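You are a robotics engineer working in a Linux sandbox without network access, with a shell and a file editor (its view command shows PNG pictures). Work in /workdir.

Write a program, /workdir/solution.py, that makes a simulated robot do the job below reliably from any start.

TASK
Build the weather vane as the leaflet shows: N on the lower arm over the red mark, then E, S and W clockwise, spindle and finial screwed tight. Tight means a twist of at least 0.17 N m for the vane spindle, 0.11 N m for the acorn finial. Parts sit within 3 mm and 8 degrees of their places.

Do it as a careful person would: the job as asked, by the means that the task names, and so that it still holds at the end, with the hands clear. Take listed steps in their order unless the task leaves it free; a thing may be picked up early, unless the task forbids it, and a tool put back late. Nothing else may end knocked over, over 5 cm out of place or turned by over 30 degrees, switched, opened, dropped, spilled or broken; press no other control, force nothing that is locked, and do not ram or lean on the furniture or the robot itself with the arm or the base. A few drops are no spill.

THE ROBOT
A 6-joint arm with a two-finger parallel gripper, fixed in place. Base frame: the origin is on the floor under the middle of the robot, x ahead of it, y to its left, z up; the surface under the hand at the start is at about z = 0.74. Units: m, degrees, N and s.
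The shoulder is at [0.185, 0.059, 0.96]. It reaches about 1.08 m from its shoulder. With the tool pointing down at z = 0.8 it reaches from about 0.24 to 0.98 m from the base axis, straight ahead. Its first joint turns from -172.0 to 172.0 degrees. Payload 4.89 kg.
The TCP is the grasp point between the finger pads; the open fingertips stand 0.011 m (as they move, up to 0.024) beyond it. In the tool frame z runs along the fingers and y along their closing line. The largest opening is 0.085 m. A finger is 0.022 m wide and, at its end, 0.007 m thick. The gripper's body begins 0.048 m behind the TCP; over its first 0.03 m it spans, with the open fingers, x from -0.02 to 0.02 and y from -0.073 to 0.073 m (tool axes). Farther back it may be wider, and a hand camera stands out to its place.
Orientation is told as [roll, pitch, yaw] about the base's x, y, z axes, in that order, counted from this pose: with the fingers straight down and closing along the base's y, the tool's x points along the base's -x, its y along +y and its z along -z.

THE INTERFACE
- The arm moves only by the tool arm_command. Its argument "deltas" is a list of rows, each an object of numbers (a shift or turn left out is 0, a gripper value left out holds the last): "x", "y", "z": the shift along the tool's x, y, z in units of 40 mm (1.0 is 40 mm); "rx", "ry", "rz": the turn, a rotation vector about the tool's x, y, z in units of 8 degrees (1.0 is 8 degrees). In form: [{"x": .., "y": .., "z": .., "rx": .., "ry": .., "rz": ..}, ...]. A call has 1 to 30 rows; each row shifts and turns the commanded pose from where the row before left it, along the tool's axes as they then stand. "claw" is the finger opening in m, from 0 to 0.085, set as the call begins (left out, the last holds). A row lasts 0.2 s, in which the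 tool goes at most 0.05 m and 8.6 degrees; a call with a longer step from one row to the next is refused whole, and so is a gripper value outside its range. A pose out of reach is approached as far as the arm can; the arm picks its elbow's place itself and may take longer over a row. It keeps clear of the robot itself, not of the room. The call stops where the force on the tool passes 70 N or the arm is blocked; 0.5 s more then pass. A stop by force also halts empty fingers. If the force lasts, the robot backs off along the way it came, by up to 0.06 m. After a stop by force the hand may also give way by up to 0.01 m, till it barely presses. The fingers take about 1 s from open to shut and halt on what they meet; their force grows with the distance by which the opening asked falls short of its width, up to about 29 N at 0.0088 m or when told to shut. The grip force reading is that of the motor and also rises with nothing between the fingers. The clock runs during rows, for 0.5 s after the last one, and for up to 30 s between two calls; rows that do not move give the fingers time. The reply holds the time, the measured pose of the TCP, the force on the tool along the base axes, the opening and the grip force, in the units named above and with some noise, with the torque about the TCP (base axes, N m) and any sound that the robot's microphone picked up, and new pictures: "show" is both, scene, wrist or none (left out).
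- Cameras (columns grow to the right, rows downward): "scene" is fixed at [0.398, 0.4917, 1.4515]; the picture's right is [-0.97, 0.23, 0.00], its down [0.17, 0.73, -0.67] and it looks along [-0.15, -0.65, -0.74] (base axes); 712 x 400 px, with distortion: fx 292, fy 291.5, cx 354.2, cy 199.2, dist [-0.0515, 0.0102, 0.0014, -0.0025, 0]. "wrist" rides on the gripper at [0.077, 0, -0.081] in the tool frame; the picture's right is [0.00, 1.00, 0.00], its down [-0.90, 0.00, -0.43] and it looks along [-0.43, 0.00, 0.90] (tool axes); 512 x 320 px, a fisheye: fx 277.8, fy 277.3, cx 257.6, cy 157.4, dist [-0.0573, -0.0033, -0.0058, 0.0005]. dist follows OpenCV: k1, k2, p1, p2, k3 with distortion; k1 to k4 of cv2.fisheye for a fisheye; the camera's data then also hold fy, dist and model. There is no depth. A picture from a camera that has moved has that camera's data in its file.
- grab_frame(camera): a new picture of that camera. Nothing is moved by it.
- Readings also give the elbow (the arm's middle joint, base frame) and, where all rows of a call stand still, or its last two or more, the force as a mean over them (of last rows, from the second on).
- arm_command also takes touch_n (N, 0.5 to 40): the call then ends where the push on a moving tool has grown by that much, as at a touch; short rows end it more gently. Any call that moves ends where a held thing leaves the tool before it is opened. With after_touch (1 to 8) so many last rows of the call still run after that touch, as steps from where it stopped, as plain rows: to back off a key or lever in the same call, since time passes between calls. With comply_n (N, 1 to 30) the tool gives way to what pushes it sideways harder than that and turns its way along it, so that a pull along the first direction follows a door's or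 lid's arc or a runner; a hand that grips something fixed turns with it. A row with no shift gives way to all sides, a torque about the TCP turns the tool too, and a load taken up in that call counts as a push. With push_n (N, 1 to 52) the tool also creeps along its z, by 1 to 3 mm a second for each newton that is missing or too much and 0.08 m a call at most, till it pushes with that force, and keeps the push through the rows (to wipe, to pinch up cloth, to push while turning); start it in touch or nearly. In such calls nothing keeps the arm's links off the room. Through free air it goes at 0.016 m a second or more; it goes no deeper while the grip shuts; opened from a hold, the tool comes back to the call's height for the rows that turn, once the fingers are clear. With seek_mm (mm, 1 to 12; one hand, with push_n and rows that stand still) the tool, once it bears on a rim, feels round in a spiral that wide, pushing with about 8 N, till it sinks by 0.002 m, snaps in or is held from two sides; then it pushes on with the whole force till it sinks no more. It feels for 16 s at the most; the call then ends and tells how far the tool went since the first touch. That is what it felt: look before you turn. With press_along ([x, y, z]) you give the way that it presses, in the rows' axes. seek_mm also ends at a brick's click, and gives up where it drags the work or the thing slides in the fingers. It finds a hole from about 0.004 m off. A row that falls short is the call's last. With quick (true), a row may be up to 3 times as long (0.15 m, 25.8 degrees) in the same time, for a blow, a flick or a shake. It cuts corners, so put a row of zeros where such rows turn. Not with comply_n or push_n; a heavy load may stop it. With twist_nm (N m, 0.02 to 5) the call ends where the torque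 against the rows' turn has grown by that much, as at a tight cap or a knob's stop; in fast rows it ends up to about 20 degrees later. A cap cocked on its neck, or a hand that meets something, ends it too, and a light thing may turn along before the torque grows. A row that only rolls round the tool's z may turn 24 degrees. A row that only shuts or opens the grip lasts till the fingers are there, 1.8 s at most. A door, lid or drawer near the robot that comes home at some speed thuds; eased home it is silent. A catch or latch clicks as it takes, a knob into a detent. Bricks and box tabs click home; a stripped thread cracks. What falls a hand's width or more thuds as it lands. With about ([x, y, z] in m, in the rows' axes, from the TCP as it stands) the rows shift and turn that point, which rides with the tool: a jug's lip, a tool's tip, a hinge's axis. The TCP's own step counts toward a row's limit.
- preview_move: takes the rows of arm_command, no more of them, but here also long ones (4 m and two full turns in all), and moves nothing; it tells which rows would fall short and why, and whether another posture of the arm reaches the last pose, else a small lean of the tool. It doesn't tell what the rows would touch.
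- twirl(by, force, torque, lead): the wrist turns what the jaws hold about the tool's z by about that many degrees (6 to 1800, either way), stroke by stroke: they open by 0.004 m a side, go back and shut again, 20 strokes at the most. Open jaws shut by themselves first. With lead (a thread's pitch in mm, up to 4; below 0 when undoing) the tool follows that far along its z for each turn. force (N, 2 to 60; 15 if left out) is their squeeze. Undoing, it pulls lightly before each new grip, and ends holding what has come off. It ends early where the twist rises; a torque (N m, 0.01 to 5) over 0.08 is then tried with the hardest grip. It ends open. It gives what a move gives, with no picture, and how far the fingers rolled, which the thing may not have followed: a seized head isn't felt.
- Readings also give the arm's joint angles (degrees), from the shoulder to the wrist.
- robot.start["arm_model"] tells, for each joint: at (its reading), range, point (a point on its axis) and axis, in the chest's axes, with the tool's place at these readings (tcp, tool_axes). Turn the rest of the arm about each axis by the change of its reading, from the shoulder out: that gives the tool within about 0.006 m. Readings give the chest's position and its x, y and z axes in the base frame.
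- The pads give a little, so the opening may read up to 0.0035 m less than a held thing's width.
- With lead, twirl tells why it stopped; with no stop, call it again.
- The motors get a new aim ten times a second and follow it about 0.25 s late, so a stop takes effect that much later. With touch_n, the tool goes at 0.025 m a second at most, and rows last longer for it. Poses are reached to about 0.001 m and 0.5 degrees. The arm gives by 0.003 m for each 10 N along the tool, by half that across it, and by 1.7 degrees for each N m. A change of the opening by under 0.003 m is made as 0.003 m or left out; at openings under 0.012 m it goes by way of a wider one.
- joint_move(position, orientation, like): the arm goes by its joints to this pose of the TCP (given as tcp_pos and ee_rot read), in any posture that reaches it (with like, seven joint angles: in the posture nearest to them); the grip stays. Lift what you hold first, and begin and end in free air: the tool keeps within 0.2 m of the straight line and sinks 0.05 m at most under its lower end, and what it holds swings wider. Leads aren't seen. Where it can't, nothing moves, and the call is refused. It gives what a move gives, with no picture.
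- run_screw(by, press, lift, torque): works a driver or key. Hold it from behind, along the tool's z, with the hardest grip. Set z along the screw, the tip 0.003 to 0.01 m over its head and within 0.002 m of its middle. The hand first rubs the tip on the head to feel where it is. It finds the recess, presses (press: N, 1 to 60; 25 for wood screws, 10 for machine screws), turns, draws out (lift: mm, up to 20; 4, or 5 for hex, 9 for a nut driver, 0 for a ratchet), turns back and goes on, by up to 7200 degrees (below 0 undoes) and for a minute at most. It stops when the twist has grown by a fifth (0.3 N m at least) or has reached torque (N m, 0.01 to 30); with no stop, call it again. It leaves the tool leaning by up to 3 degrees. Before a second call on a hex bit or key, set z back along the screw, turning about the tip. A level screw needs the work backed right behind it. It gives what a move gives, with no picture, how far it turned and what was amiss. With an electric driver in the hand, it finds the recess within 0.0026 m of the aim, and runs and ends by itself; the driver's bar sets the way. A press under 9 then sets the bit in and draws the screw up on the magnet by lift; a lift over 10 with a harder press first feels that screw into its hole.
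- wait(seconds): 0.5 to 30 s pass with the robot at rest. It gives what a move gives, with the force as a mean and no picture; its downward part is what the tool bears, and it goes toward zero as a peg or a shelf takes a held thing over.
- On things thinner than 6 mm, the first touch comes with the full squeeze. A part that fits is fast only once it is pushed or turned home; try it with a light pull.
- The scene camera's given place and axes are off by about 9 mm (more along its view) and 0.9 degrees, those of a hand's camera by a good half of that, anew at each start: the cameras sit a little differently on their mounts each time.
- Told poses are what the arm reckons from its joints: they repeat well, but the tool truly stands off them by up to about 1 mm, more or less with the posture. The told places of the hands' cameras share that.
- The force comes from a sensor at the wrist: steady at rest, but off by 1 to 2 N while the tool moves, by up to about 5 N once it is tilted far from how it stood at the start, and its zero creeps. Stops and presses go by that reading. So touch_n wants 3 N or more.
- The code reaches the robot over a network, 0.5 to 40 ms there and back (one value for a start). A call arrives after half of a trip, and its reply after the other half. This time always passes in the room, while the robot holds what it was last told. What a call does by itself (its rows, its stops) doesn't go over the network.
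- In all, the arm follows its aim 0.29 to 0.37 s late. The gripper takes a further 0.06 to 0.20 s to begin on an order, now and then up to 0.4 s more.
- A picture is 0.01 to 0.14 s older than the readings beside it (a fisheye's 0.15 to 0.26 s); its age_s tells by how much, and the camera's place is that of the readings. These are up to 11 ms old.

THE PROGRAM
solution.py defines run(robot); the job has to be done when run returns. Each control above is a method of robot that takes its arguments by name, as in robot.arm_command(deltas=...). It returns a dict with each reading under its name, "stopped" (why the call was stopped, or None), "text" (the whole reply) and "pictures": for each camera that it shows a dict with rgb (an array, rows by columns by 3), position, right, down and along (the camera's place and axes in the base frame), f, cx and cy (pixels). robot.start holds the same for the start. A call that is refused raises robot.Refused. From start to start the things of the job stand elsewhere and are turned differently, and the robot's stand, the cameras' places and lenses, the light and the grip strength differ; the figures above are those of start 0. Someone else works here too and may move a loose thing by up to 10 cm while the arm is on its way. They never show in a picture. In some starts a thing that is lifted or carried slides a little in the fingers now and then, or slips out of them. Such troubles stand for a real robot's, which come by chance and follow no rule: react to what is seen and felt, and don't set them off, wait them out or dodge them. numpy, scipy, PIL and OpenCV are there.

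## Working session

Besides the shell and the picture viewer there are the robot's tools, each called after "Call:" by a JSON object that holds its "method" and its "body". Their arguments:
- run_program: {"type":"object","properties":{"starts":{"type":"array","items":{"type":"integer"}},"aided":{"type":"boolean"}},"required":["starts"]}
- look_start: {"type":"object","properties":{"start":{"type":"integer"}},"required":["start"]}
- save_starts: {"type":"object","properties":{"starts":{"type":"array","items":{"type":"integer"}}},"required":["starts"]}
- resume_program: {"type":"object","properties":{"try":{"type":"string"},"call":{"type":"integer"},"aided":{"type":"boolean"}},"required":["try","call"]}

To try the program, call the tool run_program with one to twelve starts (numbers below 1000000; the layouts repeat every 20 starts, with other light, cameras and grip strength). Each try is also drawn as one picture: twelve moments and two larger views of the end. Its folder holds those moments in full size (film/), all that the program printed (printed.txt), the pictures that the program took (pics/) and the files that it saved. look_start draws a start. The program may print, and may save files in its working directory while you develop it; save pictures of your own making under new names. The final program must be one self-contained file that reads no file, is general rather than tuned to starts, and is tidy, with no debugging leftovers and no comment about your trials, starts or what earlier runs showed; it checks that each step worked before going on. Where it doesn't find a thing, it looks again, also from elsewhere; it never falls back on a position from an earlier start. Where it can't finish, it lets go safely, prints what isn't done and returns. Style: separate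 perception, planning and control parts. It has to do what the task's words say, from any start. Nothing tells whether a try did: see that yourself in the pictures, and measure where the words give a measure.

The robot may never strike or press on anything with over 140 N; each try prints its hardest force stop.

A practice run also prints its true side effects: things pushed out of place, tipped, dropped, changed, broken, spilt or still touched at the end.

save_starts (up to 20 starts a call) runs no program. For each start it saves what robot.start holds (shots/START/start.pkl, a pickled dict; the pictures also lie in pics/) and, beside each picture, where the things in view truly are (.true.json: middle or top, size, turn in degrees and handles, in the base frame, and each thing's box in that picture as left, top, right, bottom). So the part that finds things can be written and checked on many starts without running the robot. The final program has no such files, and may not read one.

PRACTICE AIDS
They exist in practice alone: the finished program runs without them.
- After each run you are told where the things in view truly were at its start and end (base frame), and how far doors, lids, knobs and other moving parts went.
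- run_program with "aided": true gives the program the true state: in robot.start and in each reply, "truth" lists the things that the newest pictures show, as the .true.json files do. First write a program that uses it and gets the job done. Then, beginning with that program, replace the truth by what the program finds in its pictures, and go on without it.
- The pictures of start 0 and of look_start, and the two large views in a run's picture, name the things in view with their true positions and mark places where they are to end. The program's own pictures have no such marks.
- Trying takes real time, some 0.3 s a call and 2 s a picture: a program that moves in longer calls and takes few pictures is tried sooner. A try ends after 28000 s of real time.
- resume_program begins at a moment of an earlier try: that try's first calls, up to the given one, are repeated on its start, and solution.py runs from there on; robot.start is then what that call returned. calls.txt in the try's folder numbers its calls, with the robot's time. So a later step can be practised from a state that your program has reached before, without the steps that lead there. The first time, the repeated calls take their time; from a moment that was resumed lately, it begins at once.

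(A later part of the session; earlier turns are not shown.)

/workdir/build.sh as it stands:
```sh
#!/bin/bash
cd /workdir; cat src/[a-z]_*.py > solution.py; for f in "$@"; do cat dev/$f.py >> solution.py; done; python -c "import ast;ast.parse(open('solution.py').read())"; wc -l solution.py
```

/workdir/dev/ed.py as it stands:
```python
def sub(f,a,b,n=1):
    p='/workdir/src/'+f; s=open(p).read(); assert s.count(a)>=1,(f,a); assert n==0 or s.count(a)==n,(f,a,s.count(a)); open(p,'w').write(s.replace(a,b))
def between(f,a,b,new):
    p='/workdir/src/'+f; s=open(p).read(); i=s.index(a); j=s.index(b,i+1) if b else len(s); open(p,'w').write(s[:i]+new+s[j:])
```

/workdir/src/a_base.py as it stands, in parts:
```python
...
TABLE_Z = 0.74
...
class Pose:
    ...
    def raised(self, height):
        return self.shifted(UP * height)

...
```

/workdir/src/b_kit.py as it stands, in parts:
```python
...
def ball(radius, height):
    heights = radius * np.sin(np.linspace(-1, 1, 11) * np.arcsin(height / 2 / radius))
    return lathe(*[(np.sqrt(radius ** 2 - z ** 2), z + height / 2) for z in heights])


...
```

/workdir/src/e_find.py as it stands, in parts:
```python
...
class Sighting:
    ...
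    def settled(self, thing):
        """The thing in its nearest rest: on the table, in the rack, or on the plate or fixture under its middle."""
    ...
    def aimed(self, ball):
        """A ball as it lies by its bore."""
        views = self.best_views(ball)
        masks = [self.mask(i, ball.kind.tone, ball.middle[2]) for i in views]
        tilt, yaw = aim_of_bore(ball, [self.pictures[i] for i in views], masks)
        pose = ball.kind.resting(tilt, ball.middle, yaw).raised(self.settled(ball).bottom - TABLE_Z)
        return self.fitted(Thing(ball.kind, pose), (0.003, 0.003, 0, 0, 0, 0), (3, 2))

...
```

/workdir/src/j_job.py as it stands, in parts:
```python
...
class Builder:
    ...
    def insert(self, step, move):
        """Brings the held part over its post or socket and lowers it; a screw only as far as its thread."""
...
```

Call:
{"method": "run_program", "body": {"starts": [60,61,62,63,64,65], "aided": true}}

```text
start 60: the program ran to its end; ended at 2241 s after 950 calls; force stops 0; side effects: none; picture: runs/028_start60/film.png
truly, at the start (base frame, m): vane foot middle [0.476, -0.251, 0.803], turned -139.0 degrees; iron skirt middle [0.249, -0.338, 0.751], turned 15.0 degrees; large copper ball middle [0.328, -0.498, 0.761], turned -116.0 degrees; wide brass collar middle [0.387, -0.383, 0.748], turned 176.0 degrees; compass arm middle [0.729, -0.095, 0.762], turned -147.0 degrees; compass arm middle [0.615, -0.332, 0.75], turned 33.0 degrees; iron washer middle [0.191, -0.686, 0.744], turned 26.0 degrees; small copper ball middle [0.373, -0.171, 0.754], turned -55.0 degrees; small brass ring middle [0.279, -0.234, 0.744], turned -28.0 degrees; vane arrow middle [0.179, -0.707, 0.776], turned -116.0 degrees; small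 brass ring middle [0.527, -0.349, 0.744], turned -125.0 degrees; east letter middle [0.696, 0.044, 0.78], turned -126.0 degrees; north letter middle [0.655, -0.013, 0.78], turned -126.0 degrees; west letter middle [0.614, -0.069, 0.78], turned -126.0 degrees; south letter middle [0.573, -0.126, 0.78], turned -126.0 degrees; vane spindle middle [0.149, -0.561, 0.794], turned -156.0 degrees
truly, at the end (base frame, m): vane foot middle [0.476, -0.253, 0.803], turned -139.0 degrees; iron skirt middle [0.476, -0.253, 0.763], turned 44.0 degrees; large copper ball middle [0.476, -0.254, 0.795], turned -173.0 degrees; wide brass collar middle [0.475, -0.253, 0.823], turned -173.0 degrees; compass arm middle [0.476, -0.253, 0.85], turned 131.0 degrees; compass arm middle [0.476, -0.253, 0.842], turned 42.0 degrees; iron washer middle [0.475, -0.253, 0.852], turned 64.0 degrees; small copper ball middle [0.476, -0.254, 0.9], turned -66.0 degrees; small brass ring middle [0.475, -0.253, 0.918], turned 0.0 degrees; vane arrow middle [0.46, -0.267, 0.95], turned -140.0 degrees; small brass ring middle [0.476, -0.253, 0.95], turned -67.0 degrees; east letter middle [0.407, -0.175, 0.876], turned -49.0 degrees; north letter middle [0.398, -0.323, 0.868], turned -138.0 degrees; west letter middle [0.545, -0.332, 0.876], turned -49.0 degrees; south letter middle [0.554, -0.184, 0.868], turned -139.0 degrees; vane spindle middle [0.476, -0.253, 0.909], turned -126.0 degrees
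built 16 calls 950 pics 247 2476s; [92] The iron skirt: the iron skirt left the fingers. / [129] The large copper ball: the large copper ball is no longer where it was. / [150] The large copper ball: the large copper ball left the fingers. / [193] The large copper ball: the large copper ball left the fingers. / [266] The compass arm: the small copper ball left the fingers. / [295] The compass arm: the small copper ball left the fin

start 61: the program ran to its end; ended at 1685 s after 651 calls; force stops 0; side effects: none; picture: runs/028_start61/film.png
truly, at the start (base frame, m): vane foot middle [0.632, -0.376, 0.803], turned 86.0 degrees; iron skirt middle [0.462, -0.219, 0.751], turned 154.0 degrees; large copper ball middle [0.399, -0.431, 0.761], turned -54.0 degrees; wide brass collar middle [0.464, -0.402, 0.748], turned -119.0 degrees; compass arm middle [0.77, -0.145, 0.75], turned 56.0 degrees; compass arm middle [0.894, -0.224, 0.761], turned -125.0 degrees; iron washer middle [0.331, -0.401, 0.744], turned -145.0 degrees; small copper ball middle [0.261, -0.536, 0.754], turned -14.0 degrees; small brass ring middle [0.47, -0.468, 0.744], turned -16.0 degrees; vane arrow middle [0.378, -0.668, 0.771], turned 30.0 degrees; small brass ring middle [0.202, -0.578, 0.744], turned 52.0 degrees; east letter middle [0.737, -0.059, 0.78], turned -145.0 degrees; north letter middle [0.679, -0.099, 0.78], turned -145.0 degrees; west letter middle [0.621, -0.139, 0.78], turned -145.0 degrees; south letter middle [0.564, -0.179, 0.78], turned -145.0 degrees; vane spindle middle [0.225, -0.482, 0.794], turned -123.0 degrees
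truly, at the end (base frame, m): vane foot middle [0.632, -0.376, 0.803], turned 86.0 degrees; iron skirt middle [0.632, -0.376, 0.763], turned 148.0 degrees; large copper ball middle [0.632, -0.376, 0.795], turned -39.0 degrees; compass arm middle [0.633, -0.376, 0.842], turned -94.0 degrees; compass arm middle [0.632, -0.376, 0.85], turned 176.0 degrees; iron washer middle [0.633, -0.376, 0.852], turned -119.0 degrees; small copper ball middle [0.632, -0.376, 0.9], turned 36.0 degrees; small brass ring middle [0.632, -0.376, 0.918], turned -10.0 degrees; vane arrow middle [0.634, -0.355, 0.95], turned 85.0 degrees; small brass ring middle [0.632, -0.376, 0.95], turned -134.0 degrees; east letter middle [0.737, -0.383, 0.876], turned 176.0 degrees; north letter middle [0.64, -0.271, 0.868], turned 86.0 degrees; west letter middle [0.528, -0.368, 0.876], turned 175.0 degrees; south letter middle [0.625, -0.481, 0.868], turned 86.0 degrees; vane spindle middle [0.632, -0.376, 0.909], turned -112.0 degrees; acorn finial middle [0.632, -0.376, 0.975], turned 51.0 degrees
built 16 calls 651 pics 180 1946s; [113] The large copper ball: the large copper ball left the fingers. / [181] The compass arm: it would not go home. / [435] The small copper ball: the small copper ball left the fingers. / [532] The small brass ring: the small brass ring left the fingers. / [651] The weather vane is built.

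start 62: the program ran to its end; ended at 1795 s after 611 calls; force stops 0; side effects: none; picture: runs/028_start62/film.png
truly, at the start (base frame, m): vane foot middle [0.614, -0.424, 0.803], turned 56.0 degrees; iron skirt middle [0.501, -0.356, 0.751], turned 155.0 degrees; large copper ball middle [0.425, -0.437, 0.761], turned 104.0 degrees; wide brass collar middle [0.305, -0.401, 0.748], turned 39.0 degrees; compass arm middle [0.55, -0.13, 0.755], turned 41.0 degrees; compass arm middle [0.818, -0.249, 0.762], turned -162.0 degrees; iron washer middle [0.226, -0.581, 0.744], turned 107.0 degrees; small copper ball middle [0.41, -0.318, 0.754], turned -148.0 degrees; small brass ring middle [0.515, -0.743, 0.744], turned -22.0 degrees; vane arrow middle [0.596, -0.741, 0.768], turned -38.0 degrees; small brass ring middle [0.504, -0.185, 0.744], turned -35.0 degrees; east letter middle [0.686, -0.099, 0.78], turned -137.0 degrees; north letter middle [0.635, -0.147, 0.78], turned -137.0 degrees; west letter middle [0.583, -0.195, 0.78], turned -137.0 degrees; south letter middle [0.532, -0.243, 0.78], turned -137.0 degrees; vane spindle middle [0.334, -0.695, 0.794], turned -158.0 degrees
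truly, at the end (base frame, m): vane foot middle [0.614, -0.425, 0.803], turned 55.0 degrees; iron skirt middle [0.614, -0.426, 0.763], turned 149.0 degrees; large copper ball middle [0.614, -0.426, 0.795], turned 116.0 degrees; wide brass collar middle [0.614, -0.425, 0.823], turned 65.0 degrees; compass arm middle [0.614, -0.426, 0.85], turned -35.0 degrees; compass arm middle [0.614, -0.425, 0.842], turned 55.0 degrees; iron washer middle [0.614, -0.426, 0.852], turned 150.0 degrees; small copper ball middle [0.614, -0.425, 0.9], turned -143.0 degrees; small brass ring middle [0.614, -0.425, 0.95], turned -58.0 degrees; vane arrow middle [0.627, -0.408, 0.95], turned 54.0 degrees; east letter middle [0.7, -0.486, 0.876], turned 146.0 degrees; north letter middle [0.674, -0.339, 0.868], turned 56.0 degrees; west letter middle [0.528, -0.365, 0.876], turned 144.0 degrees; south letter middle [0.555, -0.512, 0.868], turned 55.0 degrees; vane spindle middle [0.614, -0.425, 0.909], turned -154.0 degrees; acorn finial middle [0.614, -0.425, 0.975], turned 28.0 degrees
built 16 calls 611 pics 172 2109s; [106] The large copper ball: the large copper ball left the fingers. / [183] The compass arm: the compass arm left the fingers. / [444] The small copper ball: the small copper ball left the fingers. / [488] The vane arrow: the vane arrow left the fingers. / [611] The weather vane is built.

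start 63: the program ran to its end; ended at 1985 s after 816 calls; force stops 0; side effects: wv ball small on the floor; picture: runs/028_start63/film.png
truly, at the start (base frame, m): vane foot middle [0.666, -0.38, 0.803], turned -46.0 degrees; iron skirt middle [0.517, -0.23, 0.751], turned -21.0 degrees; large copper ball middle [0.351, -0.54, 0.761], turned 103.0 degrees; wide brass collar middle [0.244, -0.649, 0.748], turned 169.0 degrees; compass arm middle [0.811, -0.144, 0.75], turned 21.0 degrees; compass arm middle [0.887, -0.239, 0.76], turned 60.0 degrees; iron washer middle [0.442, -0.422, 0.744], turned 50.0 degrees; small copper ball middle [0.444, -0.339, 0.754], turned -49.0 degrees; small brass ring middle [0.473, -0.287, 0.744], turned -54.0 degrees; vane arrow middle [0.466, -0.688, 0.768], turned -51.0 degrees; small brass ring middle [0.619, -0.514, 0.744], turned -110.0 degrees; east letter middle [0.765, -0.03, 0.78], turned -148.0 degrees; north letter middle [0.706, -0.067, 0.78], turned -148.0 degrees; west letter middle [0.647, -0.104, 0.78], turned -148.0 degrees; south letter middle [0.587, -0.142, 0.78], turned -148.0 degrees; vane spindle middle [0.33, -0.672, 0.794], turned -133.0 degrees
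truly, at the end (base frame, m): vane foot middle [0.663, -0.382, 0.803], turned -46.0 degrees; iron skirt middle [0.663, -0.381, 0.763], turned -20.0 degrees; large copper ball middle [0.663, -0.382, 0.795], turned -104.0 degrees; compass arm middle [0.663, -0.382, 0.85], turned 44.0 degrees; compass arm middle [0.663, -0.382, 0.842], turned -46.0 degrees; iron washer middle [0.663, -0.381, 0.852], turned 62.0 degrees; small brass ring middle [0.473, -0.287, 0.744], turned -54.0 degrees; vane arrow middle [0.287, -0.678, 0.768], turned -96.0 degrees; small brass ring middle [0.347, -0.468, 0.744], turned -110.0 degrees; east letter middle [0.587, -0.455, 0.876], turned 44.0 degrees; north letter middle [0.735, -0.457, 0.868], turned -46.0 degrees; west letter middle [0.738, -0.309, 0.876], turned 43.0 degrees; south letter middle [0.59, -0.306, 0.868], turned -46.0 degrees; vane spindle middle [0.663, -0.382, 0.909], turned -123.0 degrees; acorn finial middle [0.342, -0.358, 0.752], turned -90.0 degrees
built 11 calls 816 pics 278 2127s; [103] The large copper ball: the large copper ball left the fingers. / [309] The compass arm: the fingers met something on their way down. / [594] The small copper ball: the small copper ball left the fingers. / [815] Stopped: the small copper ball was not found. / [816] Not done: fit the small copper ball, fit the small brass ring, fit the vane arrow, fit the small brass ring, fit the acorn finia

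start 64: the program ran to its end; ended at 1659 s after 627 calls; force stops 0; side effects: none; picture: runs/028_start64/film.png
truly, at the start (base frame, m): vane foot middle [0.452, -0.38, 0.803], turned 143.0 degrees; iron skirt middle [0.415, -0.23, 0.751], turned -148.0 degrees; large copper ball middle [0.31, -0.434, 0.761], turned -63.0 degrees; wide brass collar middle [0.22, -0.439, 0.748], turned -163.0 degrees; compass arm middle [0.764, -0.065, 0.75], turned -129.0 degrees; compass arm middle [0.867, -0.214, 0.757], turned -21.0 degrees; iron washer middle [0.621, -0.36, 0.744], turned -65.0 degrees; small copper ball middle [0.279, -0.329, 0.754], turned 133.0 degrees; small brass ring middle [0.147, -0.654, 0.744], turned 139.0 degrees; vane arrow middle [0.499, -0.542, 0.769], turned 40.0 degrees; small brass ring middle [0.382, -0.288, 0.744], turned -60.0 degrees; east letter middle [0.651, -0.01, 0.78], turned -135.0 degrees; north letter middle [0.602, -0.059, 0.78], turned -135.0 degrees; west letter middle [0.552, -0.108, 0.78], turned -135.0 degrees; south letter middle [0.503, -0.158, 0.78], turned -135.0 degrees; vane spindle middle [0.217, -0.614, 0.794], turned -155.0 degrees
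truly, at the end (base frame, m): vane foot middle [0.452, -0.38, 0.803], turned 143.0 degrees; iron skirt middle [0.452, -0.38, 0.763], turned -149.0 degrees; large copper ball middle [0.452, -0.38, 0.795], turned -42.0 degrees; wide brass collar middle [0.451, -0.38, 0.823], turned -126.0 degrees; compass arm middle [0.452, -0.38, 0.842], turned 143.0 degrees; compass arm middle [0.452, -0.38, 0.85], turned -128.0 degrees; iron washer middle [0.452, -0.38, 0.852], turned -60.0 degrees; small copper ball middle [0.452, -0.38, 0.9], turned 155.0 degrees; small brass ring middle [0.452, -0.38, 0.95], turned 177.0 degrees; vane arrow middle [0.436, -0.368, 0.95], turned 143.0 degrees; east letter middle [0.516, -0.296, 0.876], turned -128.0 degrees; north letter middle [0.368, -0.317, 0.868], turned 142.0 degrees; west letter middle [0.388, -0.463, 0.876], turned -127.0 degrees; south letter middle [0.536, -0.444, 0.868], turned 143.0 degrees; vane spindle middle [0.452, -0.38, 0.909], turned -149.0 degrees; acorn finial middle [0.452, -0.38, 0.975], turned -138.0 degrees
built 16 calls 627 pics 180 1916s; [114] The large copper ball: the large copper ball left the fingers. / [397] The letter W: the letter W left the fingers. / [470] The small copper ball: the small copper ball left the fingers. / [627] The weather vane is built.

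start 65: the program ran to its end; ended at 2354 s after 878 calls; force stops 0; side effects: none; picture: runs/028_start65/film.png
truly, at the start (base frame, m): vane foot middle [0.652, -0.353, 0.803], turned -137.0 degrees; iron skirt middle [0.473, -0.387, 0.751], turned 23.0 degrees; large copper ball middle [0.422, -0.467, 0.761], turned -59.0 degrees; wide brass collar middle [0.533, -0.574, 0.748], turned -122.0 degrees; compass arm middle [0.854, -0.259, 0.762], turned -134.0 degrees; compass arm middle [0.868, -0.36, 0.762], turned -153.0 degrees; iron washer middle [0.389, -0.787, 0.744], turned -35.0 degrees; small copper ball middle [0.313, -0.494, 0.754], turned -110.0 degrees; small brass ring middle [0.713, -0.44, 0.744], turned 153.0 degrees; vane arrow middle [0.604, -0.529, 0.768], turned -33.0 degrees; small brass ring middle [0.395, -0.665, 0.744], turned 62.0 degrees; east letter middle [0.875, -0.011, 0.78], turned -116.0 degrees; north letter middle [0.845, -0.074, 0.78], turned -116.0 degrees; west letter middle [0.814, -0.137, 0.78], turned -116.0 degrees; south letter middle [0.784, -0.2, 0.78], turned -116.0 degrees; vane spindle middle [0.486, -0.679, 0.794], turned -108.0 degrees
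truly, at the end (base frame, m): vane foot middle [0.646, -0.345, 0.803], turned -140.0 degrees; iron skirt middle [0.646, -0.344, 0.763], turned 30.0 degrees; large copper ball middle [0.646, -0.344, 0.795], turned -52.0 degrees; wide brass collar middle [0.646, -0.345, 0.823], turned -112.0 degrees; compass arm middle [0.646, -0.345, 0.842], turned -140.0 degrees; compass arm middle [0.646, -0.345, 0.85], turned 130.0 degrees; iron washer middle [0.645, -0.345, 0.852], turned -10.0 degrees; small copper ball middle [0.588, -0.387, 0.854], turned -67.0 degrees; small brass ring middle [0.302, -0.605, 0.744], turned 114.0 degrees; vane arrow middle [0.604, -0.529, 0.768], turned -33.0 degrees; small brass ring middle [0.395, -0.665, 0.744], turned 62.0 degrees; east letter middle [0.579, -0.263, 0.876], turned -50.0 degrees; north letter middle [0.566, -0.412, 0.868], turned -140.0 degrees; west letter middle [0.713, -0.425, 0.876], turned -50.0 degrees; south letter middle [0.727, -0.278, 0.868], turned -140.0 degrees; vane spindle middle [0.646, -0.345, 0.909], turned -107.0 degrees
cap
built 11 calls 878 pics 277 2519s; [107] The large copper ball: the large copper ball left the fingers. / [175] The large copper ball: it would not go home. / [231] The compass arm: the small brass ring left the fingers. / [284] The compass arm: it would not go home. / [329] The compass arm: the compass arm left the fingers. / [480] The letter N: it would not go home. / [602] The small copper ball: the small copper ball left the fi
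```

```bash
cd /workdir; grep -n "PRINT\|INJECT\|SOUND" runs/028_start65/log.txt | cut -c1-170; echo; grep -n "PRINT\|INJECT\|SOUND" runs/028_start63/log.txt | cut -c1-170;  echo; grep -n "PRINT\|INJECT\|SOUND" runs/028_start60/log.txt | cut -c1-170; grep -h "examine.*ball" runs/028*/log.txt | grep -v "l0>  (" | cut -c1-220
```

```text
63: 105    240     INJECT DROP large copper ball [0.6115, -0.3804, 0.9139]
66: 107    243 PRINT The large copper ball: the large copper ball left the fingers.
121: 175    452 PRINT The large copper ball: it would not go home.
170: 231    587 PRINT The compass arm: the small brass ring left the fingers.
208: 284    690 PRINT The compass arm: it would not go home.
245: 327    800     INJECT DROP compass arm [0.3929, -0.4864, 0.785]
247: 329    803 PRINT The compass arm: the compass arm left the fingers.
357: 480   1303 PRINT The letter N: it would not go home.
445: 600   1585     INJECT DROP small copper ball [0.5898, -0.3884, 1.0045]
448: 602   1588 PRINT The small copper ball: the small copper ball left the fingers.
460: 620   1633 PRINT The small copper ball: the small copper ball cannot be reached.
479: 651   1721 PRINT The small copper ball: the small copper ball cannot be reached.
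498: 676   1791 PRINT The small copper ball: the small copper ball cannot be reached.
508: 688   1824 PRINT The small copper ball: the small copper ball cannot be reached.
527: 719   1911 PRINT The small copper ball: the small copper ball cannot be reached.
546: 750   1997 PRINT The small copper ball: the small copper ball cannot be reached.
559: 766   2040 PRINT The small copper ball: the small copper ball cannot be reached.
575: 786   2093 PRINT The small copper ball: the small copper ball cannot be reached.
606: 847   2267 PRINT The small copper ball: the small copper ball cannot be reached.
625: 878   2354 PRINT The small copper ball: the small copper ball cannot be reached.

59: 101    245     INJECT DROP large copper ball [0.5931, -0.4378, 0.9142]
62: 103    248 PRINT The large copper ball: the large copper ball left the fingers.
193: 309    731 PRINT The compass arm: the fingers met something on their way down.
375: 592   1555     INJECT DROP small copper ball [0.5692, -0.3713, 1.003]
378: 594   1558 PRINT The small copper ball: the small copper ball left the fingers.
434: 815   1970 PRINT Stopped: the small copper ball was not found.
436: 816   1985 PRINT Not done: fit the small copper ball, fit the small brass ring, fit the vane arrow, fit the small brass ring, fit the acorn finial.

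46:  92    196 PRINT The iron skirt: the iron skirt left the fingers.
76: 129    288 PRINT The large copper ball: the large copper ball is no longer where it was.
91: 148    326     INJECT DROP large copper ball [0.2696, -0.4263, 0.8791]
94: 150    329 PRINT The large copper ball: the large copper ball left the fingers.
122: 193    415 PRINT The large copper ball: the large copper ball left the fingers.
171: 266    568 PRINT The compass arm: the small copper ball left the fingers.
190: 295    626 PRINT The compass arm: the small copper ball left the fingers.
286: 425    895         INJECT DROP vane arrow [0.1885, -0.6883, 0.8043]
288: 427    898 PRINT The iron washer: the vane arrow left the fingers.
531: 769   1708     INJECT DROP small copper ball [0.3047, -0.411, 0.9243]
534: 771   1711 PRINT The small copper ball: the small copper ball left the fingers.
672: 950   2241 PRINT The weather vane is built.
 168    367   examine large copper ball@[254, -427, 24]y-90l42<err[-0.8, -0.7, -0.0] y-119 l39> => large copper ball@[255, -427, 24]y-90l36<err[-0.4, -0.5, -0.1] y-119 l39>  (19.4s)
 313    662     examine small copper ball@[327, -296, 16]y54l84<err[-0.2, -0.7, -0.1] y-77 l59> => small copper ball@[327, -296, 16]y108l60<err[-0.3, -0.7, -0.1] y-77 l59>  (20.4s)
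 177    424   examine large copper ball@[791, -436, 24]y42l78<err[0.2, -0.7, 1.0] y-129 l75> => large copper ball@[790, -435, 24]y42l78<err[-0.7, 0.1, 1.0] y-129 l75>  (18.9s)
 197    476   examine large copper ball@[287, -468, 24]y-3l90<err[-0.2, -4.0, 0.0] y-177 l80> => large copper ball@[286, -464, 24]y-6l78<err[-0.6, -0.3, -0.0] y-177 l80>  (19.0s)
 127    292   examine large copper ball@[608, -380, 33]y0l0<err[-1.0, 0.0, -0.6] y-46 l8> => large copper ball@[608, -380, 33]y0l0<err[-1.0, 0.2, -0.6] y-46 l8>  (7.3s)
 632   1666   examine small copper ball@[588, -387, 14]y0l0<err[-0.4, -0.3, -100.0] y-67 l0> => None  (10.0s)
 642   1692   examine small copper ball@[624, -348, 28]y0l36<err[35.6, 38.7, -85.7] y-67 l0> => None  (24.7s)
 647   1710   examine small copper ball@[587, -387, 14]y0l0<err[-1.0, -0.3, -100.0] y-67 l0> => None  (12.2s)
 663   1749   examine small copper ball@[632, -337, 26]y0l0<err[43.8, 50.2, -87.6] y-67 l0> => None  (9.2s)
 667   1764   examine small copper ball@[587, -387, 14]y0l0<err[-1.0, -0.3, -100.0] y-67 l0> => None  (10.9s)
 671   1774   examine small copper ball@[623, -348, 26]y0l0<err[35.5, 38.8, -87.6] y-67 l0> => None  (9.4s)
 700   1857   examine small copper ball@[588, -387, 14]y0l0<err[-0.2, -0.2, -100.0] y-67 l0> => None  (8.6s)
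 710   1882   examine small copper ball@[623, -348, 28]y0l36<err[35.0, 38.7, -85.7] y-67 l0> => None  (21.5s)
 715   1900   examine small copper ball@[587, -387, 14]y0l0<err[-1.0, -0.3, -100.0] y-67 l0> => None  (10.7s)
 731   1938   examine small copper ball@[632, -337, 26]y0l0<err[44.3, 49.8, -87.6] y-67 l0> => None  (7.9s)
 735   1954   examine small copper ball@[587, -387, 14]y0l0<err[-1.1, -0.3, -100.0] y-67 l0> => None  (8.9s)
 745   1979   examine small copper ball@[623, -350, 28]y0l36<err[34.6, 37.4, -85.7] y-67 l0> => None  (20.6s)
 762   2029   examine small copper ball@[588, -387, 14]y0l0<err[-0.3, -0.2, -100.0] y-67 l0> => None  (10.7s)
 778   2067   examine small copper ball@[633, -335, 26]y0l0<err[45.1, 52.0, -87.6] y-67 l0> => None  (8.6s)
 782   2082   examine small copper ball@[587, -387, 14]y0l0<err[-1.3, 0.1, -100.0] y-67 l0> => None  (10.9s)
 798   2120   examine small copper ball@[633, -334, 26]y0l0<err[45.4, 52.6, -87.6] y-67 l0> => None  (8.2s)
 802   2135   examine small copper ball@[587, -387, 14]y0l0<err[-1.2, -0.3, -100.0] y-67 l0> => None  (8.9s)
 812   2161   examine small copper ball@[624, -349, 28]y0l36<err[35.8, 38.3, -85.7] y-67 l0> => None  (30.1s)
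 817   2179   examine small copper ball@[587, -387, 14]y0l0<err[-1.1, -0.3, -100.0] y-67 l0> => None  (18.2s)
 827   2204   examine small copper ball@[624, -349, 28]y0l36<err[36.2, 38.4, -85.7] y-67 l0> => None  (31.3s)
 832   2223   examine small copper ball@[587, -387, 14]y0l0<err[-1.0, -0.1, -100.0] y-67 l0> => None  (14.4s)
 836   2233   examine small copper ball@[624, -349, 26]y0l0<err[35.6, 38.0, -87.6] y-67 l0> => None  (10.9s)
 859   2301   examine small copper ball@[588, -387, 14]y0l0<err[-0.4, -0.2, -100.0] y-67 l0> => None  (10.9s)
 869   2326   examine small copper ball@[622, -349, 28]y0l36<err[34.5, 38.4, -85.7] y-67 l0> => None  (26.1s)
 874   2344   examine small copper ball@[587, -387, 14]y0l0<err[-1.0, -0.3, -100.0] y-67 l0> => None  (15.3s)
```

```bash
cd /workdir && cat > /tmp/e4.py <<'EOF'
import sys; sys.path.insert(0,'dev')
from ed import *
sub('e_find.py','.raised(self.settled(ball).bottom - TABLE_Z)','.raised(ball.bottom - TABLE_Z)')
EOF
python3 /tmp/e4.py; cat dev/mkresume.py; sed -n 436,480p runs/028_start65/log.txt | cut -c1-230
```

```text
# mkresume.py RUN STEP : dev/resume.py continues a run from the start of that step's complete()
from dv import *
import base64
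r=Run(sys.argv[1]); e=[e for e in r.events('complete') if e['args'][0]==int(sys.argv[2])][0]
blob=base64.b64encode(pickle.dumps(dict(state=e['state'],mount=r.d['mount'],wood=r.d['wood'],start=r.d['start']))).decode()
open('/workdir/dev/resume.py','w').write(f'''

import base64
RES=pickle.loads(base64.b64decode("{blob}"))
_K=Kinematics.__init__
Kinematics.__init__=lambda s,start:_K(s,RES['start'])
def _gb(self):
    K={{k.name:k for k in [s.kind for s in STEPS]+[FOOT,LEAFLET,*FIXTURES]}}; un=lambda t:Thing(K[t[0]],Pose(t[1],t[2])); st=RES['state']; b=self.bench
    b.table=st['table']; b.foot=Pose(*st['foot']); b.fixed=[un(t) for t in st['fixed']]; b.loose=[un(t) for t in st['loose']]; b.built=[STEPS[i] for i in st['built']]; b.facing=st['facing']
    self.mount_error=RES['mount']; self.wood=RES['wood']
Scout.get_bearings=_gb
_p=Builder.persist
def _persist(self,step):
    i=STEPS.index(step)
    if i>={sys.argv[3] if len(sys.argv)>3 else 99}: raise Trouble('dev end')
    if i>={int(sys.argv[2])}: _p(self,step)
Builder.persist=_persist
_st=Builder.straighten
Builder.straighten=lambda s,play:_st(s,play) if len(s.done)>={int(sys.argv[2])} else True
''')
print('resume at call',e['n'])
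 593   1567     found small copper ball@[312, -494, 14]y0l0<err[-0.6, 0.3, -0.0] y-110 l0>
 593   1567   update [pic585 pic587 pic589 pic591 pic593] [[0.176, -0.63] [0.448, -0.358]] [small copper ball@[312, -494, 16]y30l90<err[-0.9, 0.2, 2.0] y-110 l0>] => None missing [letter rack] (0.3s)
 593   1567   examine small copper ball@[312, -494, 16]y30l90<err[-0.9, 0.2, 2.0] y-110 l0> => small copper ball@[312, -494, 14]y0l0<err[-0.6, 0.3, -0.0] y-110 l0>  (21.9s)
 593   1567   move_to_vane small copper ball@[312, -494, 14]y0l0<err[-0.6, 0.3, -0.0] y-110 l0> small copper ball  => M(G(P[312.4, -493.7, 766.3]y105.0l180 w32/50 c0.0) -> P[645.2, -344.6, 886.4]y39.6l0 s6)  (0.4s)
 593   1567   pick small copper ball@[312, -494, 14]y0l0<err[-0.6, 0.3, -0.0] y-110 l0> G(P[312.4, -493.7, 766.3]y105.0l180 w32/50 c0.0)
 595   1572     last_look small copper ball@[312, -494, 14]y0l0<err[-0.6, 0.3, -0.0] y-110 l0> pic595 => P[0.3, 0.2, -0.0]y0.0l0  (0.0s)
 597   1577     feel P[312.6, -493.5, 766.3]y105.0l180 5 => True P[312.9, -493.3, 766.4]y105.1l180[0.3, -0.4, -0.3] (1.4s)
 598   1578     . arm_command {'claw': 0.0} [0.3129, -0.4934, 0.7665] w 0.0312 F [0.2, -0.7, 0.4] 
 599   1580   insert small copper ball M(G(P[312.4, -493.7, 766.3]y105.0l180 w32/50 c0.0) -> P[645.2, -344.6, 886.4]y39.6l0 s6)
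 600   1585     INJECT DROP small copper ball [0.5898, -0.3884, 1.0045]
 601   1586     . arm_command {'claw': 0.0452} [0.5897, -0.3886, 1.0045] w 0.0452 F [-0.3, -0.6, -0.4] heard: thud
 602   1588     . arm_command {'claw': 0.0} [0.5897, -0.3886, 1.0045] w 0.0 F [-0.7, -0.6, -0.6] 
 602   1588 PRINT The small copper ball: the small copper ball left the fingers.
 602   1588 recover small copper ball
 604   1591   look_around [0.59, -0.389, 1.004]
 610   1602       found letter rack@[838, -92, 12]y65l0
 610   1602       found small copper ball@[585, -383, 16]y-54l84<err[-3.2, 4.2, -98.1] y-67 l0>
 610   1602     update [pic606 pic608 pic610] [[0.29, -0.689] [0.89, -0.089]] => None missing [] (1.8s)
 610   1602 complete small copper ball
 620   1633     found small copper ball@[588, -387, 14]y0l0<err[-0.4, -0.3, -100.0] y-67 l0>
 620   1633   update [pic612 pic614 pic616 pic618 pic620] [[0.449, -0.519] [0.721, -0.247]] [small copper ball@[585, -383, 16]y-54l84<err[-3.2, 4.2, -98.1] y-67 l0>] => None missing [] (1.8s)
 620   1633   examine small copper ball@[585, -383, 16]y-54l84<err[-3.2, 4.2, -98.1] y-67 l0> => small copper ball@[588, -387, 14]y0l0<err[-0.4, -0.3, -100.0] y-67 l0>  (25.3s)
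 620   1633   move_to_vane small copper ball@[588, -387, 14]y0l0<err[-0.4, -0.3, -100.0] y-67 l0> small copper ball  => None  (0.0s)
 620   1633   set_aside small copper ball@[588, -387, 14]y0l0<err[-0.4, -0.3, -100.0] y-67 l0>
 620   1633 PRINT The small copper ball: the small copper ball cannot be reached.
 620   1633 recover small copper ball
 622   1639   look_around [0.543, -0.423, 0.906]
 628   1653     update [pic624 pic626 pic628] [[0.243, -0.723] [0.843, -0.123]] => None missing [] (0.1s)
 628   1653 complete small copper ball
 632   1666     found small copper ball@[624, -348, 28]y0l36<err[35.6, 38.7, -85.7] y-67 l0>
 632   1666   update [pic630 pic632] [[0.452, -0.523] [0.724, -0.251]] [small copper ball@[588, -387, 14]y0l0<err[-0.4, -0.3, -100.0] y-67 l0>] => None missing [] (0.1s)
 632   1666   examine small copper ball@[588, -387, 14]y0l0<err[-0.4, -0.3, -100.0] y-67 l0> => None  (10.0s)
 642   1692     found small copper ball@[587, -387, 14]y0l0<err[-1.0, -0.3, -100.0] y-67 l0>
 642   1692   update [pic634 pic636 pic638 pic640 pic642] [[0.488, -0.484] [0.76, -0.212]] [small copper ball@[624, -348, 28]y0l36<err[35.6, 38.7, -85.7] y-67 l0>] => None missing [] (2.5s)
 642   1692   examine small copper ball@[624, -348, 28]y0l36<err[35.6, 38.7, -85.7] y-67 l0> => None  (24.7s)
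 647   1710     found small copper ball@[624, -347, 26]y0l0<err[36.4, 39.5, -87.6] y-67 l0>
 647   1710   update [pic645 pic647] [[0.451, -0.523] [0.723, -0.251]] [small copper ball@[587, -387, 14]y0l0<err[-1.0, -0.3, -100.0] y-67 l0>] => None missing [] (0.1s)
 647   1710   examine small copper ball@[587, -387, 14]y0l0<err[-1.0, -0.3, -100.0] y-67 l0> => None  (12.2s)
 651   1721     found small copper ball@[632, -337, 26]y0l0<err[43.8, 50.2, -87.6] y-67 l0>
 651   1721   update [pic649 pic651] [[0.488, -0.483] [0.76, -0.211]] [small copper ball@[624, -347, 26]y0l0<err[36.4, 39.5, -87.6] y-67 l0>] => None missing [] (0.2s)
 651   1721   examine small copper ball@[624, -347, 26]y0l0<err[36.4, 39.5, -87.6] y-67 l0> => small copper ball@[632, -337, 26]y0l0<err[43.8, 50.2, -87.6] y-67 l0>  (8.1s)
 651   1721   move_to_vane small copper ball@[632, -337, 26]y0l0<err[43.8, 50.2, -87.6] y-67 l0> small copper ball  => None  (0.0s)
 651   1721   set_aside small copper ball@[632, -337, 26]y0l0<err[43.8, 50.2, -87.6] y-67 l0>
 651   1721 PRINT The small copper ball: the small copper ball cannot be reached.
 651   1721 recover small copper ball
```

```bash
cd /workdir && sed -i "s/if e\['args'\]\[0\]==int(sys.argv\[2\])\]\[0\]/if e['args'][0]==int(sys.argv[2])][int(os.environ.get('OCC',0))]/" dev/mkresume.py && cd dev && OCC=1 python3 mkresume.py 028_start65 11 13 && cd .. && ./build.sh hooks resume
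```

```text
resume at call 610
2380 solution.py
```

Call:
{"method": "resume_program", "body": {"try": "028_start65", "call": 610, "aided": true}}

```text
start 65: the program ran to its end; ended at 1921 s after 118 calls; force stops 0; side effects: none; picture: runs/029_start65/film.png
truly, at the start (base frame, m): vane foot middle [0.652, -0.353, 0.803], turned -137.0 degrees; iron skirt middle [0.473, -0.387, 0.751], turned 23.0 degrees; large copper ball middle [0.422, -0.467, 0.761], turned -59.0 degrees; wide brass collar middle [0.533, -0.574, 0.748], turned -122.0 degrees; compass arm middle [0.854, -0.259, 0.762], turned -134.0 degrees; compass arm middle [0.868, -0.36, 0.762], turned -153.0 degrees; iron washer middle [0.389, -0.787, 0.744], turned -35.0 degrees; small copper ball middle [0.313, -0.494, 0.754], turned -110.0 degrees; small brass ring middle [0.713, -0.44, 0.744], turned 153.0 degrees; vane arrow middle [0.604, -0.529, 0.768], turned -33.0 degrees; small brass ring middle [0.395, -0.665, 0.744], turned 62.0 degrees; east letter middle [0.875, -0.011, 0.78], turned -116.0 degrees; north letter middle [0.845, -0.074, 0.78], turned -116.0 degrees; west letter middle [0.814, -0.137, 0.78], turned -116.0 degrees; south letter middle [0.784, -0.2, 0.78], turned -116.0 degrees; vane spindle middle [0.486, -0.679, 0.794], turned -108.0 degrees
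truly, at the end (base frame, m): vane foot middle [0.646, -0.345, 0.803], turned -140.0 degrees; iron skirt middle [0.646, -0.344, 0.763], turned 30.0 degrees; large copper ball middle [0.646, -0.345, 0.795], turned -52.0 degrees; compass arm middle [0.646, -0.345, 0.842], turned -140.0 degrees; compass arm middle [0.646, -0.345, 0.85], turned 130.0 degrees; iron washer middle [0.645, -0.345, 0.852], turned -10.0 degrees; small copper ball middle [0.645, -0.345, 0.9], turned 22.0 degrees; small brass ring middle [0.302, -0.605, 0.744], turned 114.0 degrees; vane arrow middle [0.604, -0.529, 0.768], turned -33.0 degrees; small brass ring middle [0.646, -0.344, 0.918], turned 113.0 degrees; east letter middle [0.579, -0.263, 0.876], turned -50.0 degrees; north letter middle [0.566, -0.412, 0.868], turned -140.0 degrees; west letter middle [0.713, -0.425, 0.876], turned -50.0 degrees; south letter middle [0.726, -0.278, 0.868], turned -140.0 degrees; vane spindle middle [0.646, -0.345, 0.909], turned -107.0 degrees; acorn finial middle [0.443, -0.556, 0.752], turned -99.0 degrees
built 13 calls 118 pics 27 1787s; [69] The small copper ball: it would not go home. / [117] Stopped: dev end. / [118] Not done: fit the vane arrow, fit the small brass ring, fit the acorn finial.
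```

```bash
cd /workdir && cut -c1-250 runs/029_start65/log.txt | head -70
```

```text
   0      0 straighten compass arm
   4   1611   track_foot [pic2 pic4] => True [foot@[646, -345, 63]y-140l0<err[-0.4, -0.1, -0.1] y-140 l0>] (0.0s)
   4   1611   seen_on_vane compass arm [pic2 pic4] => compass arm@[646, -345, 101]y-140l0<err[-0.0, -0.3, -1.1] y-140 l0>  (0.1s)
   4   1611   turn_of compass arm => 0.4474  (8.4s)
   8   1618   track_foot [pic6 pic8] => True [foot@[645, -345, 63]y-140l0<err[-0.7, 0.4, -0.1] y-140 l0>] (0.0s)
   8   1618   seen_on_vane compass arm [pic6 pic8] => compass arm@[645, -345, 109]y-51l0<err[-0.6, 0.5, -0.7] y130 l0>  (0.1s)
   8   1618   turn_of compass arm => 0.3398  (5.9s)
   8   1618 complete small copper ball
  19   1650     found small copper ball@[587, -388, 112]y0l0<err[-0.8, -1.2, -1.6] y-67 l0>
  19   1650   update [pic11 pic13 pic15 pic17 pic19] [[0.449, -0.519] [0.721, -0.247]] [small copper ball@[585, -383, 16]y-54l84<err[-3.2, 4.2, -98.1] y-67 l0>] => None missing [] (2.4s)
  19   1650   examine small copper ball@[585, -383, 16]y-54l84<err[-3.2, 4.2, -98.1] y-67 l0> => None  (27.1s)
  23   1663     found small copper ball@[588, -387, 113]y0l0<err[-0.4, -0.3, -1.0] y-67 l0>
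  23   1663   update [pic21 pic23] [[0.451, -0.524] [0.723, -0.252]] [small copper ball@[587, -388, 112]y0l0<err[-0.8, -1.2, -1.6] y-67 l0>] => None missing [] (0.2s)
  23   1663   examine small copper ball@[587, -388, 112]y0l0<err[-0.8, -1.2, -1.6] y-67 l0> => small copper ball@[588, -387, 113]y0l0<err[-0.4, -0.3, -1.0] y-67 l0>  (10.5s)
  23   1663   move_to_vane small copper ball@[588, -387, 113]y0l0<err[-0.4, -0.3, -1.0] y-67 l0> small copper ball  => M(G(P[587.6, -387.3, 865.2]y75.0l180 w32/50 c1.9) -> P[645.3, -344.6, 886.4]y69.7l0 s6)  (1.2s)
  23   1663   pick small copper ball@[588, -387, 113]y0l0<err[-0.4, -0.3, -1.0] y-67 l0> G(P[587.6, -387.3, 865.2]y75.0l180 w32/50 c1.9)
  25   1670     last_look small copper ball@[588, -387, 113]y0l0<err[-0.4, -0.3, -1.0] y-67 l0> pic25 => P[0.3, -0.4, -0.0]y0.0l0  (0.0s)
  27   1674     feel P[587.8, -387.8, 865.2]y75.0l180 5 => True P[587.5, -388.5, 865.3]y75.0l180[0.3, 0.9, 0.4] (1.6s)
  29   1677     . arm_command {'claw': 0.0} [0.5882, -0.3877, 0.8653] w 0.0312 F [-0.2, 0.7, 0.3] 
  30   1680   insert small copper ball M(G(P[587.6, -387.3, 865.2]y75.0l180 w32/50 c1.9) -> P[645.3, -344.6, 886.4]y69.7l0 s6)
  32   1685     track_foot [pic32] => True [foot@[644, -345, 63]y-140l0<err[-1.6, 0.5, -0.1] y-140 l0>] (0.0s)
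  37   1692     . arm_command {'touch_n': 4} [0.6449, -0.3444, 0.9808] w 0.0312 F [0.7, 0.3, -1.3] stopped in row 7: the force on the tool changed by as much as was asked; the commanded pose now lies on the row's line, as far along as the tool got
  37   1692     feel P[644.0, -344.9, 917.1]y145.3l180 4 => False P[644.9, -344.4, 980.8]y145.3l180[0.7, 0.3, -1.3] (3.2s)
  38   1696     . arm_command {'push_n': 6, 'seek_mm': 4} [0.6461, -0.3447, 0.9619] w 0.0312 F [0.8, -0.1, -0.3] the tool went since the first touch: [0.0007, -0.0005, -0.0179] | stopped in row 3: it sank and bears again, or is held from two sides; t
  39   1697     . arm_command {'touch_n': 4} [0.6461, -0.3447, 0.9614] w 0.0312 F [0.4, -0.1, -0.5] stopped in row 3: the force on the tool changed by as much as was asked; the commanded pose now lies on the row's line, as far along as the tool got
  39   1697     feel P[646.1, -344.7, 917.1]y145.3l179 4 => False P[646.1, -344.7, 961.4]y145.2l179[0.4, -0.1, -0.5] (2.2s)
  40   1708     . arm_command {'push_n': 6, 'seek_mm': 4} [0.6458, -0.345, 0.9541] w 0.0312 F [0.4, -0.2, 0.5] the tool went since the first touch: [-0.0003, -0.0003, -0.0072] | stopped in row 3: it sank and bears again, or is held from two sides; th
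  41   1709     . arm_command {'touch_n': 4} [0.646, -0.345, 0.9536] w 0.0312 F [0.3, -0.1, -0.7] stopped in row 3: the force on the tool changed by as much as was asked; the commanded pose now lies on the row's line, as far along as the tool got
  41   1709     feel P[645.8, -345.0, 917.1]y144.7l179 4 => False P[646.0, -345.0, 953.6]y144.7l179[0.3, -0.1, -0.7] (2.2s)
  42   1718     . arm_command {'push_n': 6, 'seek_mm': 4} [0.646, -0.345, 0.9467] w 0.0312 F [0.6, -0.5, 0.6] the tool went since the first touch: [-0.0001, 0.0, -0.0065] | stopped in row 3: it sank and bears again, or is held from two sides; the com
  43   1720     . arm_command {'touch_n': 4} [0.646, -0.345, 0.9462] w 0.0312 F [0.6, -0.6, -0.7] stopped in row 3: the force on the tool changed by as much as was asked; the commanded pose now lies on the row's line, as far along as the tool got
  43   1720     feel P[646.0, -345.0, 917.1]y144.7l179 4 => False P[646.0, -345.0, 946.2]y144.7l179[0.6, -0.6, -0.7] (1.8s)
  44   1728     . arm_command {'push_n': 6, 'seek_mm': 4} [0.646, -0.3449, 0.9401] w 0.0312 F [0.3, -1.0, 1.1] the tool went since the first touch: [0.0, 0.0001, -0.0059] | stopped in row 3: it sank and bears again, or is held from two sides; the com
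  47   1732     track_foot [pic47] => True [foot@[645, -345, 63]y-140l0<err[-1.4, 0.4, -0.1] y-140 l0>] (0.0s)
  49   1736     . arm_command {'touch_n': 4} [0.6462, -0.3442, 0.9788] w 0.0312 F [3.7, 0.3, -2.7] stopped in row 7: the force on the tool changed by as much as was asked; the commanded pose now lies on the row's line, as far along as the tool got
  49   1736     feel P[644.3, -344.8, 917.1]y144.7l180 4 => False P[646.2, -344.2, 978.8]y144.7l180[3.7, 0.3, -2.7] (2.8s)
  50   1743     . arm_command {'push_n': 6, 'seek_mm': 4} [0.6458, -0.345, 0.9564] w 0.0312 F [0.4, 0.0, -1.2] the tool went since the first touch: [0.0001, -0.0005, -0.0073] | stopped in row 3: it sank and bears again, or is held from two sides; the
  51   1744     . arm_command {'touch_n': 4} [0.646, -0.3448, 0.9558] w 0.0312 F [0.0, -0.3, -1.6] stopped in row 4: the force on the tool changed by as much as was asked; the commanded pose now lies on the row's line, as far along as the tool got
  51   1744     feel P[645.8, -345.0, 917.1]y144.6l179 4 => False P[646.0, -344.8, 955.8]y144.6l179[0.0, -0.3, -1.6] (2.5s)
  52   1750     . arm_command {'push_n': 6, 'seek_mm': 4} [0.6461, -0.345, 0.9535] w 0.0312 F [-1.0, 0.3, 0.2] the tool went since the first touch: [0.0, -0.0001, -0.002] | stopped in row 3: it sank and bears again, or is held from two sides; the com
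  53   1751     . arm_command {'touch_n': 4} [0.6461, -0.345, 0.9532] w 0.0312 F [-0.2, -0.1, -0.1] stopped in row 3: the force on the tool changed by as much as was asked; the commanded pose now lies on the row's line, as far along as the tool got
  53   1751     feel P[646.1, -345.0, 917.1]y144.6l179 4 => False P[646.1, -345.0, 953.2]y144.6l179[-0.2, -0.1, -0.1] (2.6s)
  54   1755     . arm_command {'push_n': 6, 'seek_mm': 4} [0.6456, -0.3449, 0.9513] w 0.0312 F [1.0, -0.5, -2.1] the tool went since the first touch: [-0.0002, 0.0, -0.0017] | stopped in row 3: it sank and bears again, or is held from two sides; the 
  55   1758     . arm_command {'touch_n': 4} [0.6457, -0.345, 0.9246] w 0.0312 F [0.7, -0.1, -2.9] stopped in row 10: the force on the tool changed by as much as was asked; the commanded pose now lies on the row's line, as far along as the tool got
  55   1758     feel P[645.6, -344.9, 917.1]y144.7l179 4 => False P[645.7, -345.0, 924.6]y144.7l179[0.7, -0.1, -2.9] (5.2s)
  56   1764     . arm_command {'push_n': 6, 'seek_mm': 4} [0.6458, -0.3448, 0.9146] w 0.0312 F [1.1, 0.2, 0.3] the tool went since the first touch: [-0.0002, 0.0001, 0.0] | stopped in row 3: it sank and bears again, or is held from two sides; the com
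  59   1770     track_foot [pic59] => True [foot@[645, -345, 63]y-140l0<err[-1.4, 0.5, -0.1] y-140 l0>] (0.0s)
  65   1777     . arm_command {'touch_n': 4} [0.6452, -0.3439, 0.98] w 0.0312 F [1.3, -0.4, -1.1] stopped in row 7: the force on the tool changed by as much as was asked; the commanded pose now lies on the row's line, as far along as the tool got
  65   1777     feel P[645.0, -345.1, 917.1]y145.2l180 4 => False P[645.2, -343.9, 980.0]y145.2l180[1.3, -0.4, -1.1] (2.8s)
  66   1780     . arm_command {'push_n': 6, 'seek_mm': 4} [0.6464, -0.3445, 0.9627] w 0.0312 F [0.1, -0.1, 0.7] the tool went since the first touch: [0.0008, -0.0006, -0.0168] | stopped in row 3: it sank and bears again, or is held from two sides; th
  67   1782     . arm_command {'touch_n': 4} [0.6464, -0.3447, 0.9616] w 0.0312 F [0.4, -0.4, -2.4] stopped in row 4: the force on the tool changed by as much as was asked; the commanded pose now lies on the row's line, as far along as the tool got
  67   1782     feel P[646.4, -344.5, 917.1]y145.2l179 4 => False P[646.4, -344.7, 961.6]y145.1l179[0.4, -0.4, -2.4] (2.7s)
  68   1786     . arm_command {'push_n': 6, 'seek_mm': 4} [0.6461, -0.3445, 0.961] w 0.0312 F [1.5, -0.6, 0.4] the tool went since the first touch: [-0.0002, 0.0, -0.0006] | stopped in row 3: it sank and bears again, or is held from two sides; the co
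  69   1788 PRINT The small copper ball: it would not go home.
  69   1788 recover small copper ball
  69   1788   put_back
  69   1788     put_down M(G(P[646.4, -344.5, 1014.5]y145.2l180 w31/49 c0.0) -> P[422.4, -456.8, 740.0]y70.2l0 s0)
  71   1796       . arm_command {'touch_n': 3.5} [0.4226, -0.4571, 0.766] w 0.0312 F [-0.3, -0.3, 0.4] stopped in row 12: the force on the tool changed by as much as was asked; the commanded pose now lies on the row's line, as far along as the tool g
  71   1796       feel P[422.4, -456.8, 762.3]y145.2l180 3.5 => False P[422.6, -457.1, 766.0]y145.2l180[-0.3, -0.3, 0.4] (2.9s)
  73   1800 complete small copper ball
  77   1808     found small copper ball@[422, -457, 14]y0l0<err[-0.4, -0.2, -0.0] y0 l0>
  77   1808   update [pic75 pic77] [[0.286, -0.593] [0.558, -0.321]] [small copper ball@[422, -457, 14]y70l0<err[0.4, 0.2, 0.0] y0 l0>] => None missing [] (0.1s)
  77   1808   examine small copper ball@[422, -457, 14]y70l0<err[0.4, 0.2, 0.0] y0 l0> => small copper ball@[422, -457, 14]y0l0<err[-0.4, -0.2, -0.0] y0 l0>  (8.7s)
  77   1808   move_to_vane small copper ball@[422, -457, 14]y0l0<err[-0.4, -0.2, -0.0] y0 l0> small copper ball  => M(G(P[421.6, -457.2, 766.3]y120.0l180 w32/50 c0.0) -> P[644.6, -344.5, 886.4]y25.1l0 s6)  (0.4s)
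  77   1808   pick small copper ball@[422, -457, 14]y0l0<err[-0.4, -0.2, -0.0] y0 l0> G(P[421.6, -457.2, 766.3]y120.0l180 w32/50 c0.0)
  79   1812     last_look small copper ball@[422, -457, 14]y0l0<err[-0.4, -0.2, -0.0] y0 l0> pic79 => P[0.2, 0.1, -0.0]y0.0l0  (0.0s)
  81   1817     feel P[421.8, -457.1, 766.3]y120.0l180 5 => True P[421.9, -457.5, 766.2]y119.9l180[-0.1, 0.3, 0.3] (1.5s)
  82   1818     . arm_command {'claw': 0.0} [0.4219, -0.4575, 0.7663] w 0.0312 F [0.3, -0.2, 0.7] 
  83   1820   insert small copper ball M(G(P[421.6, -457.2, 766.3]y120.0l180 w32/50 c0.0) -> P[644.6, -344.5, 886.4]y25.1l0 s6)
  85   1826     track_foot [pic85] => True [foot@[644, -345, 63]y-140l0<err[-1.6, 0.1, -0.1] y-140 l0>] (0.0s)
```

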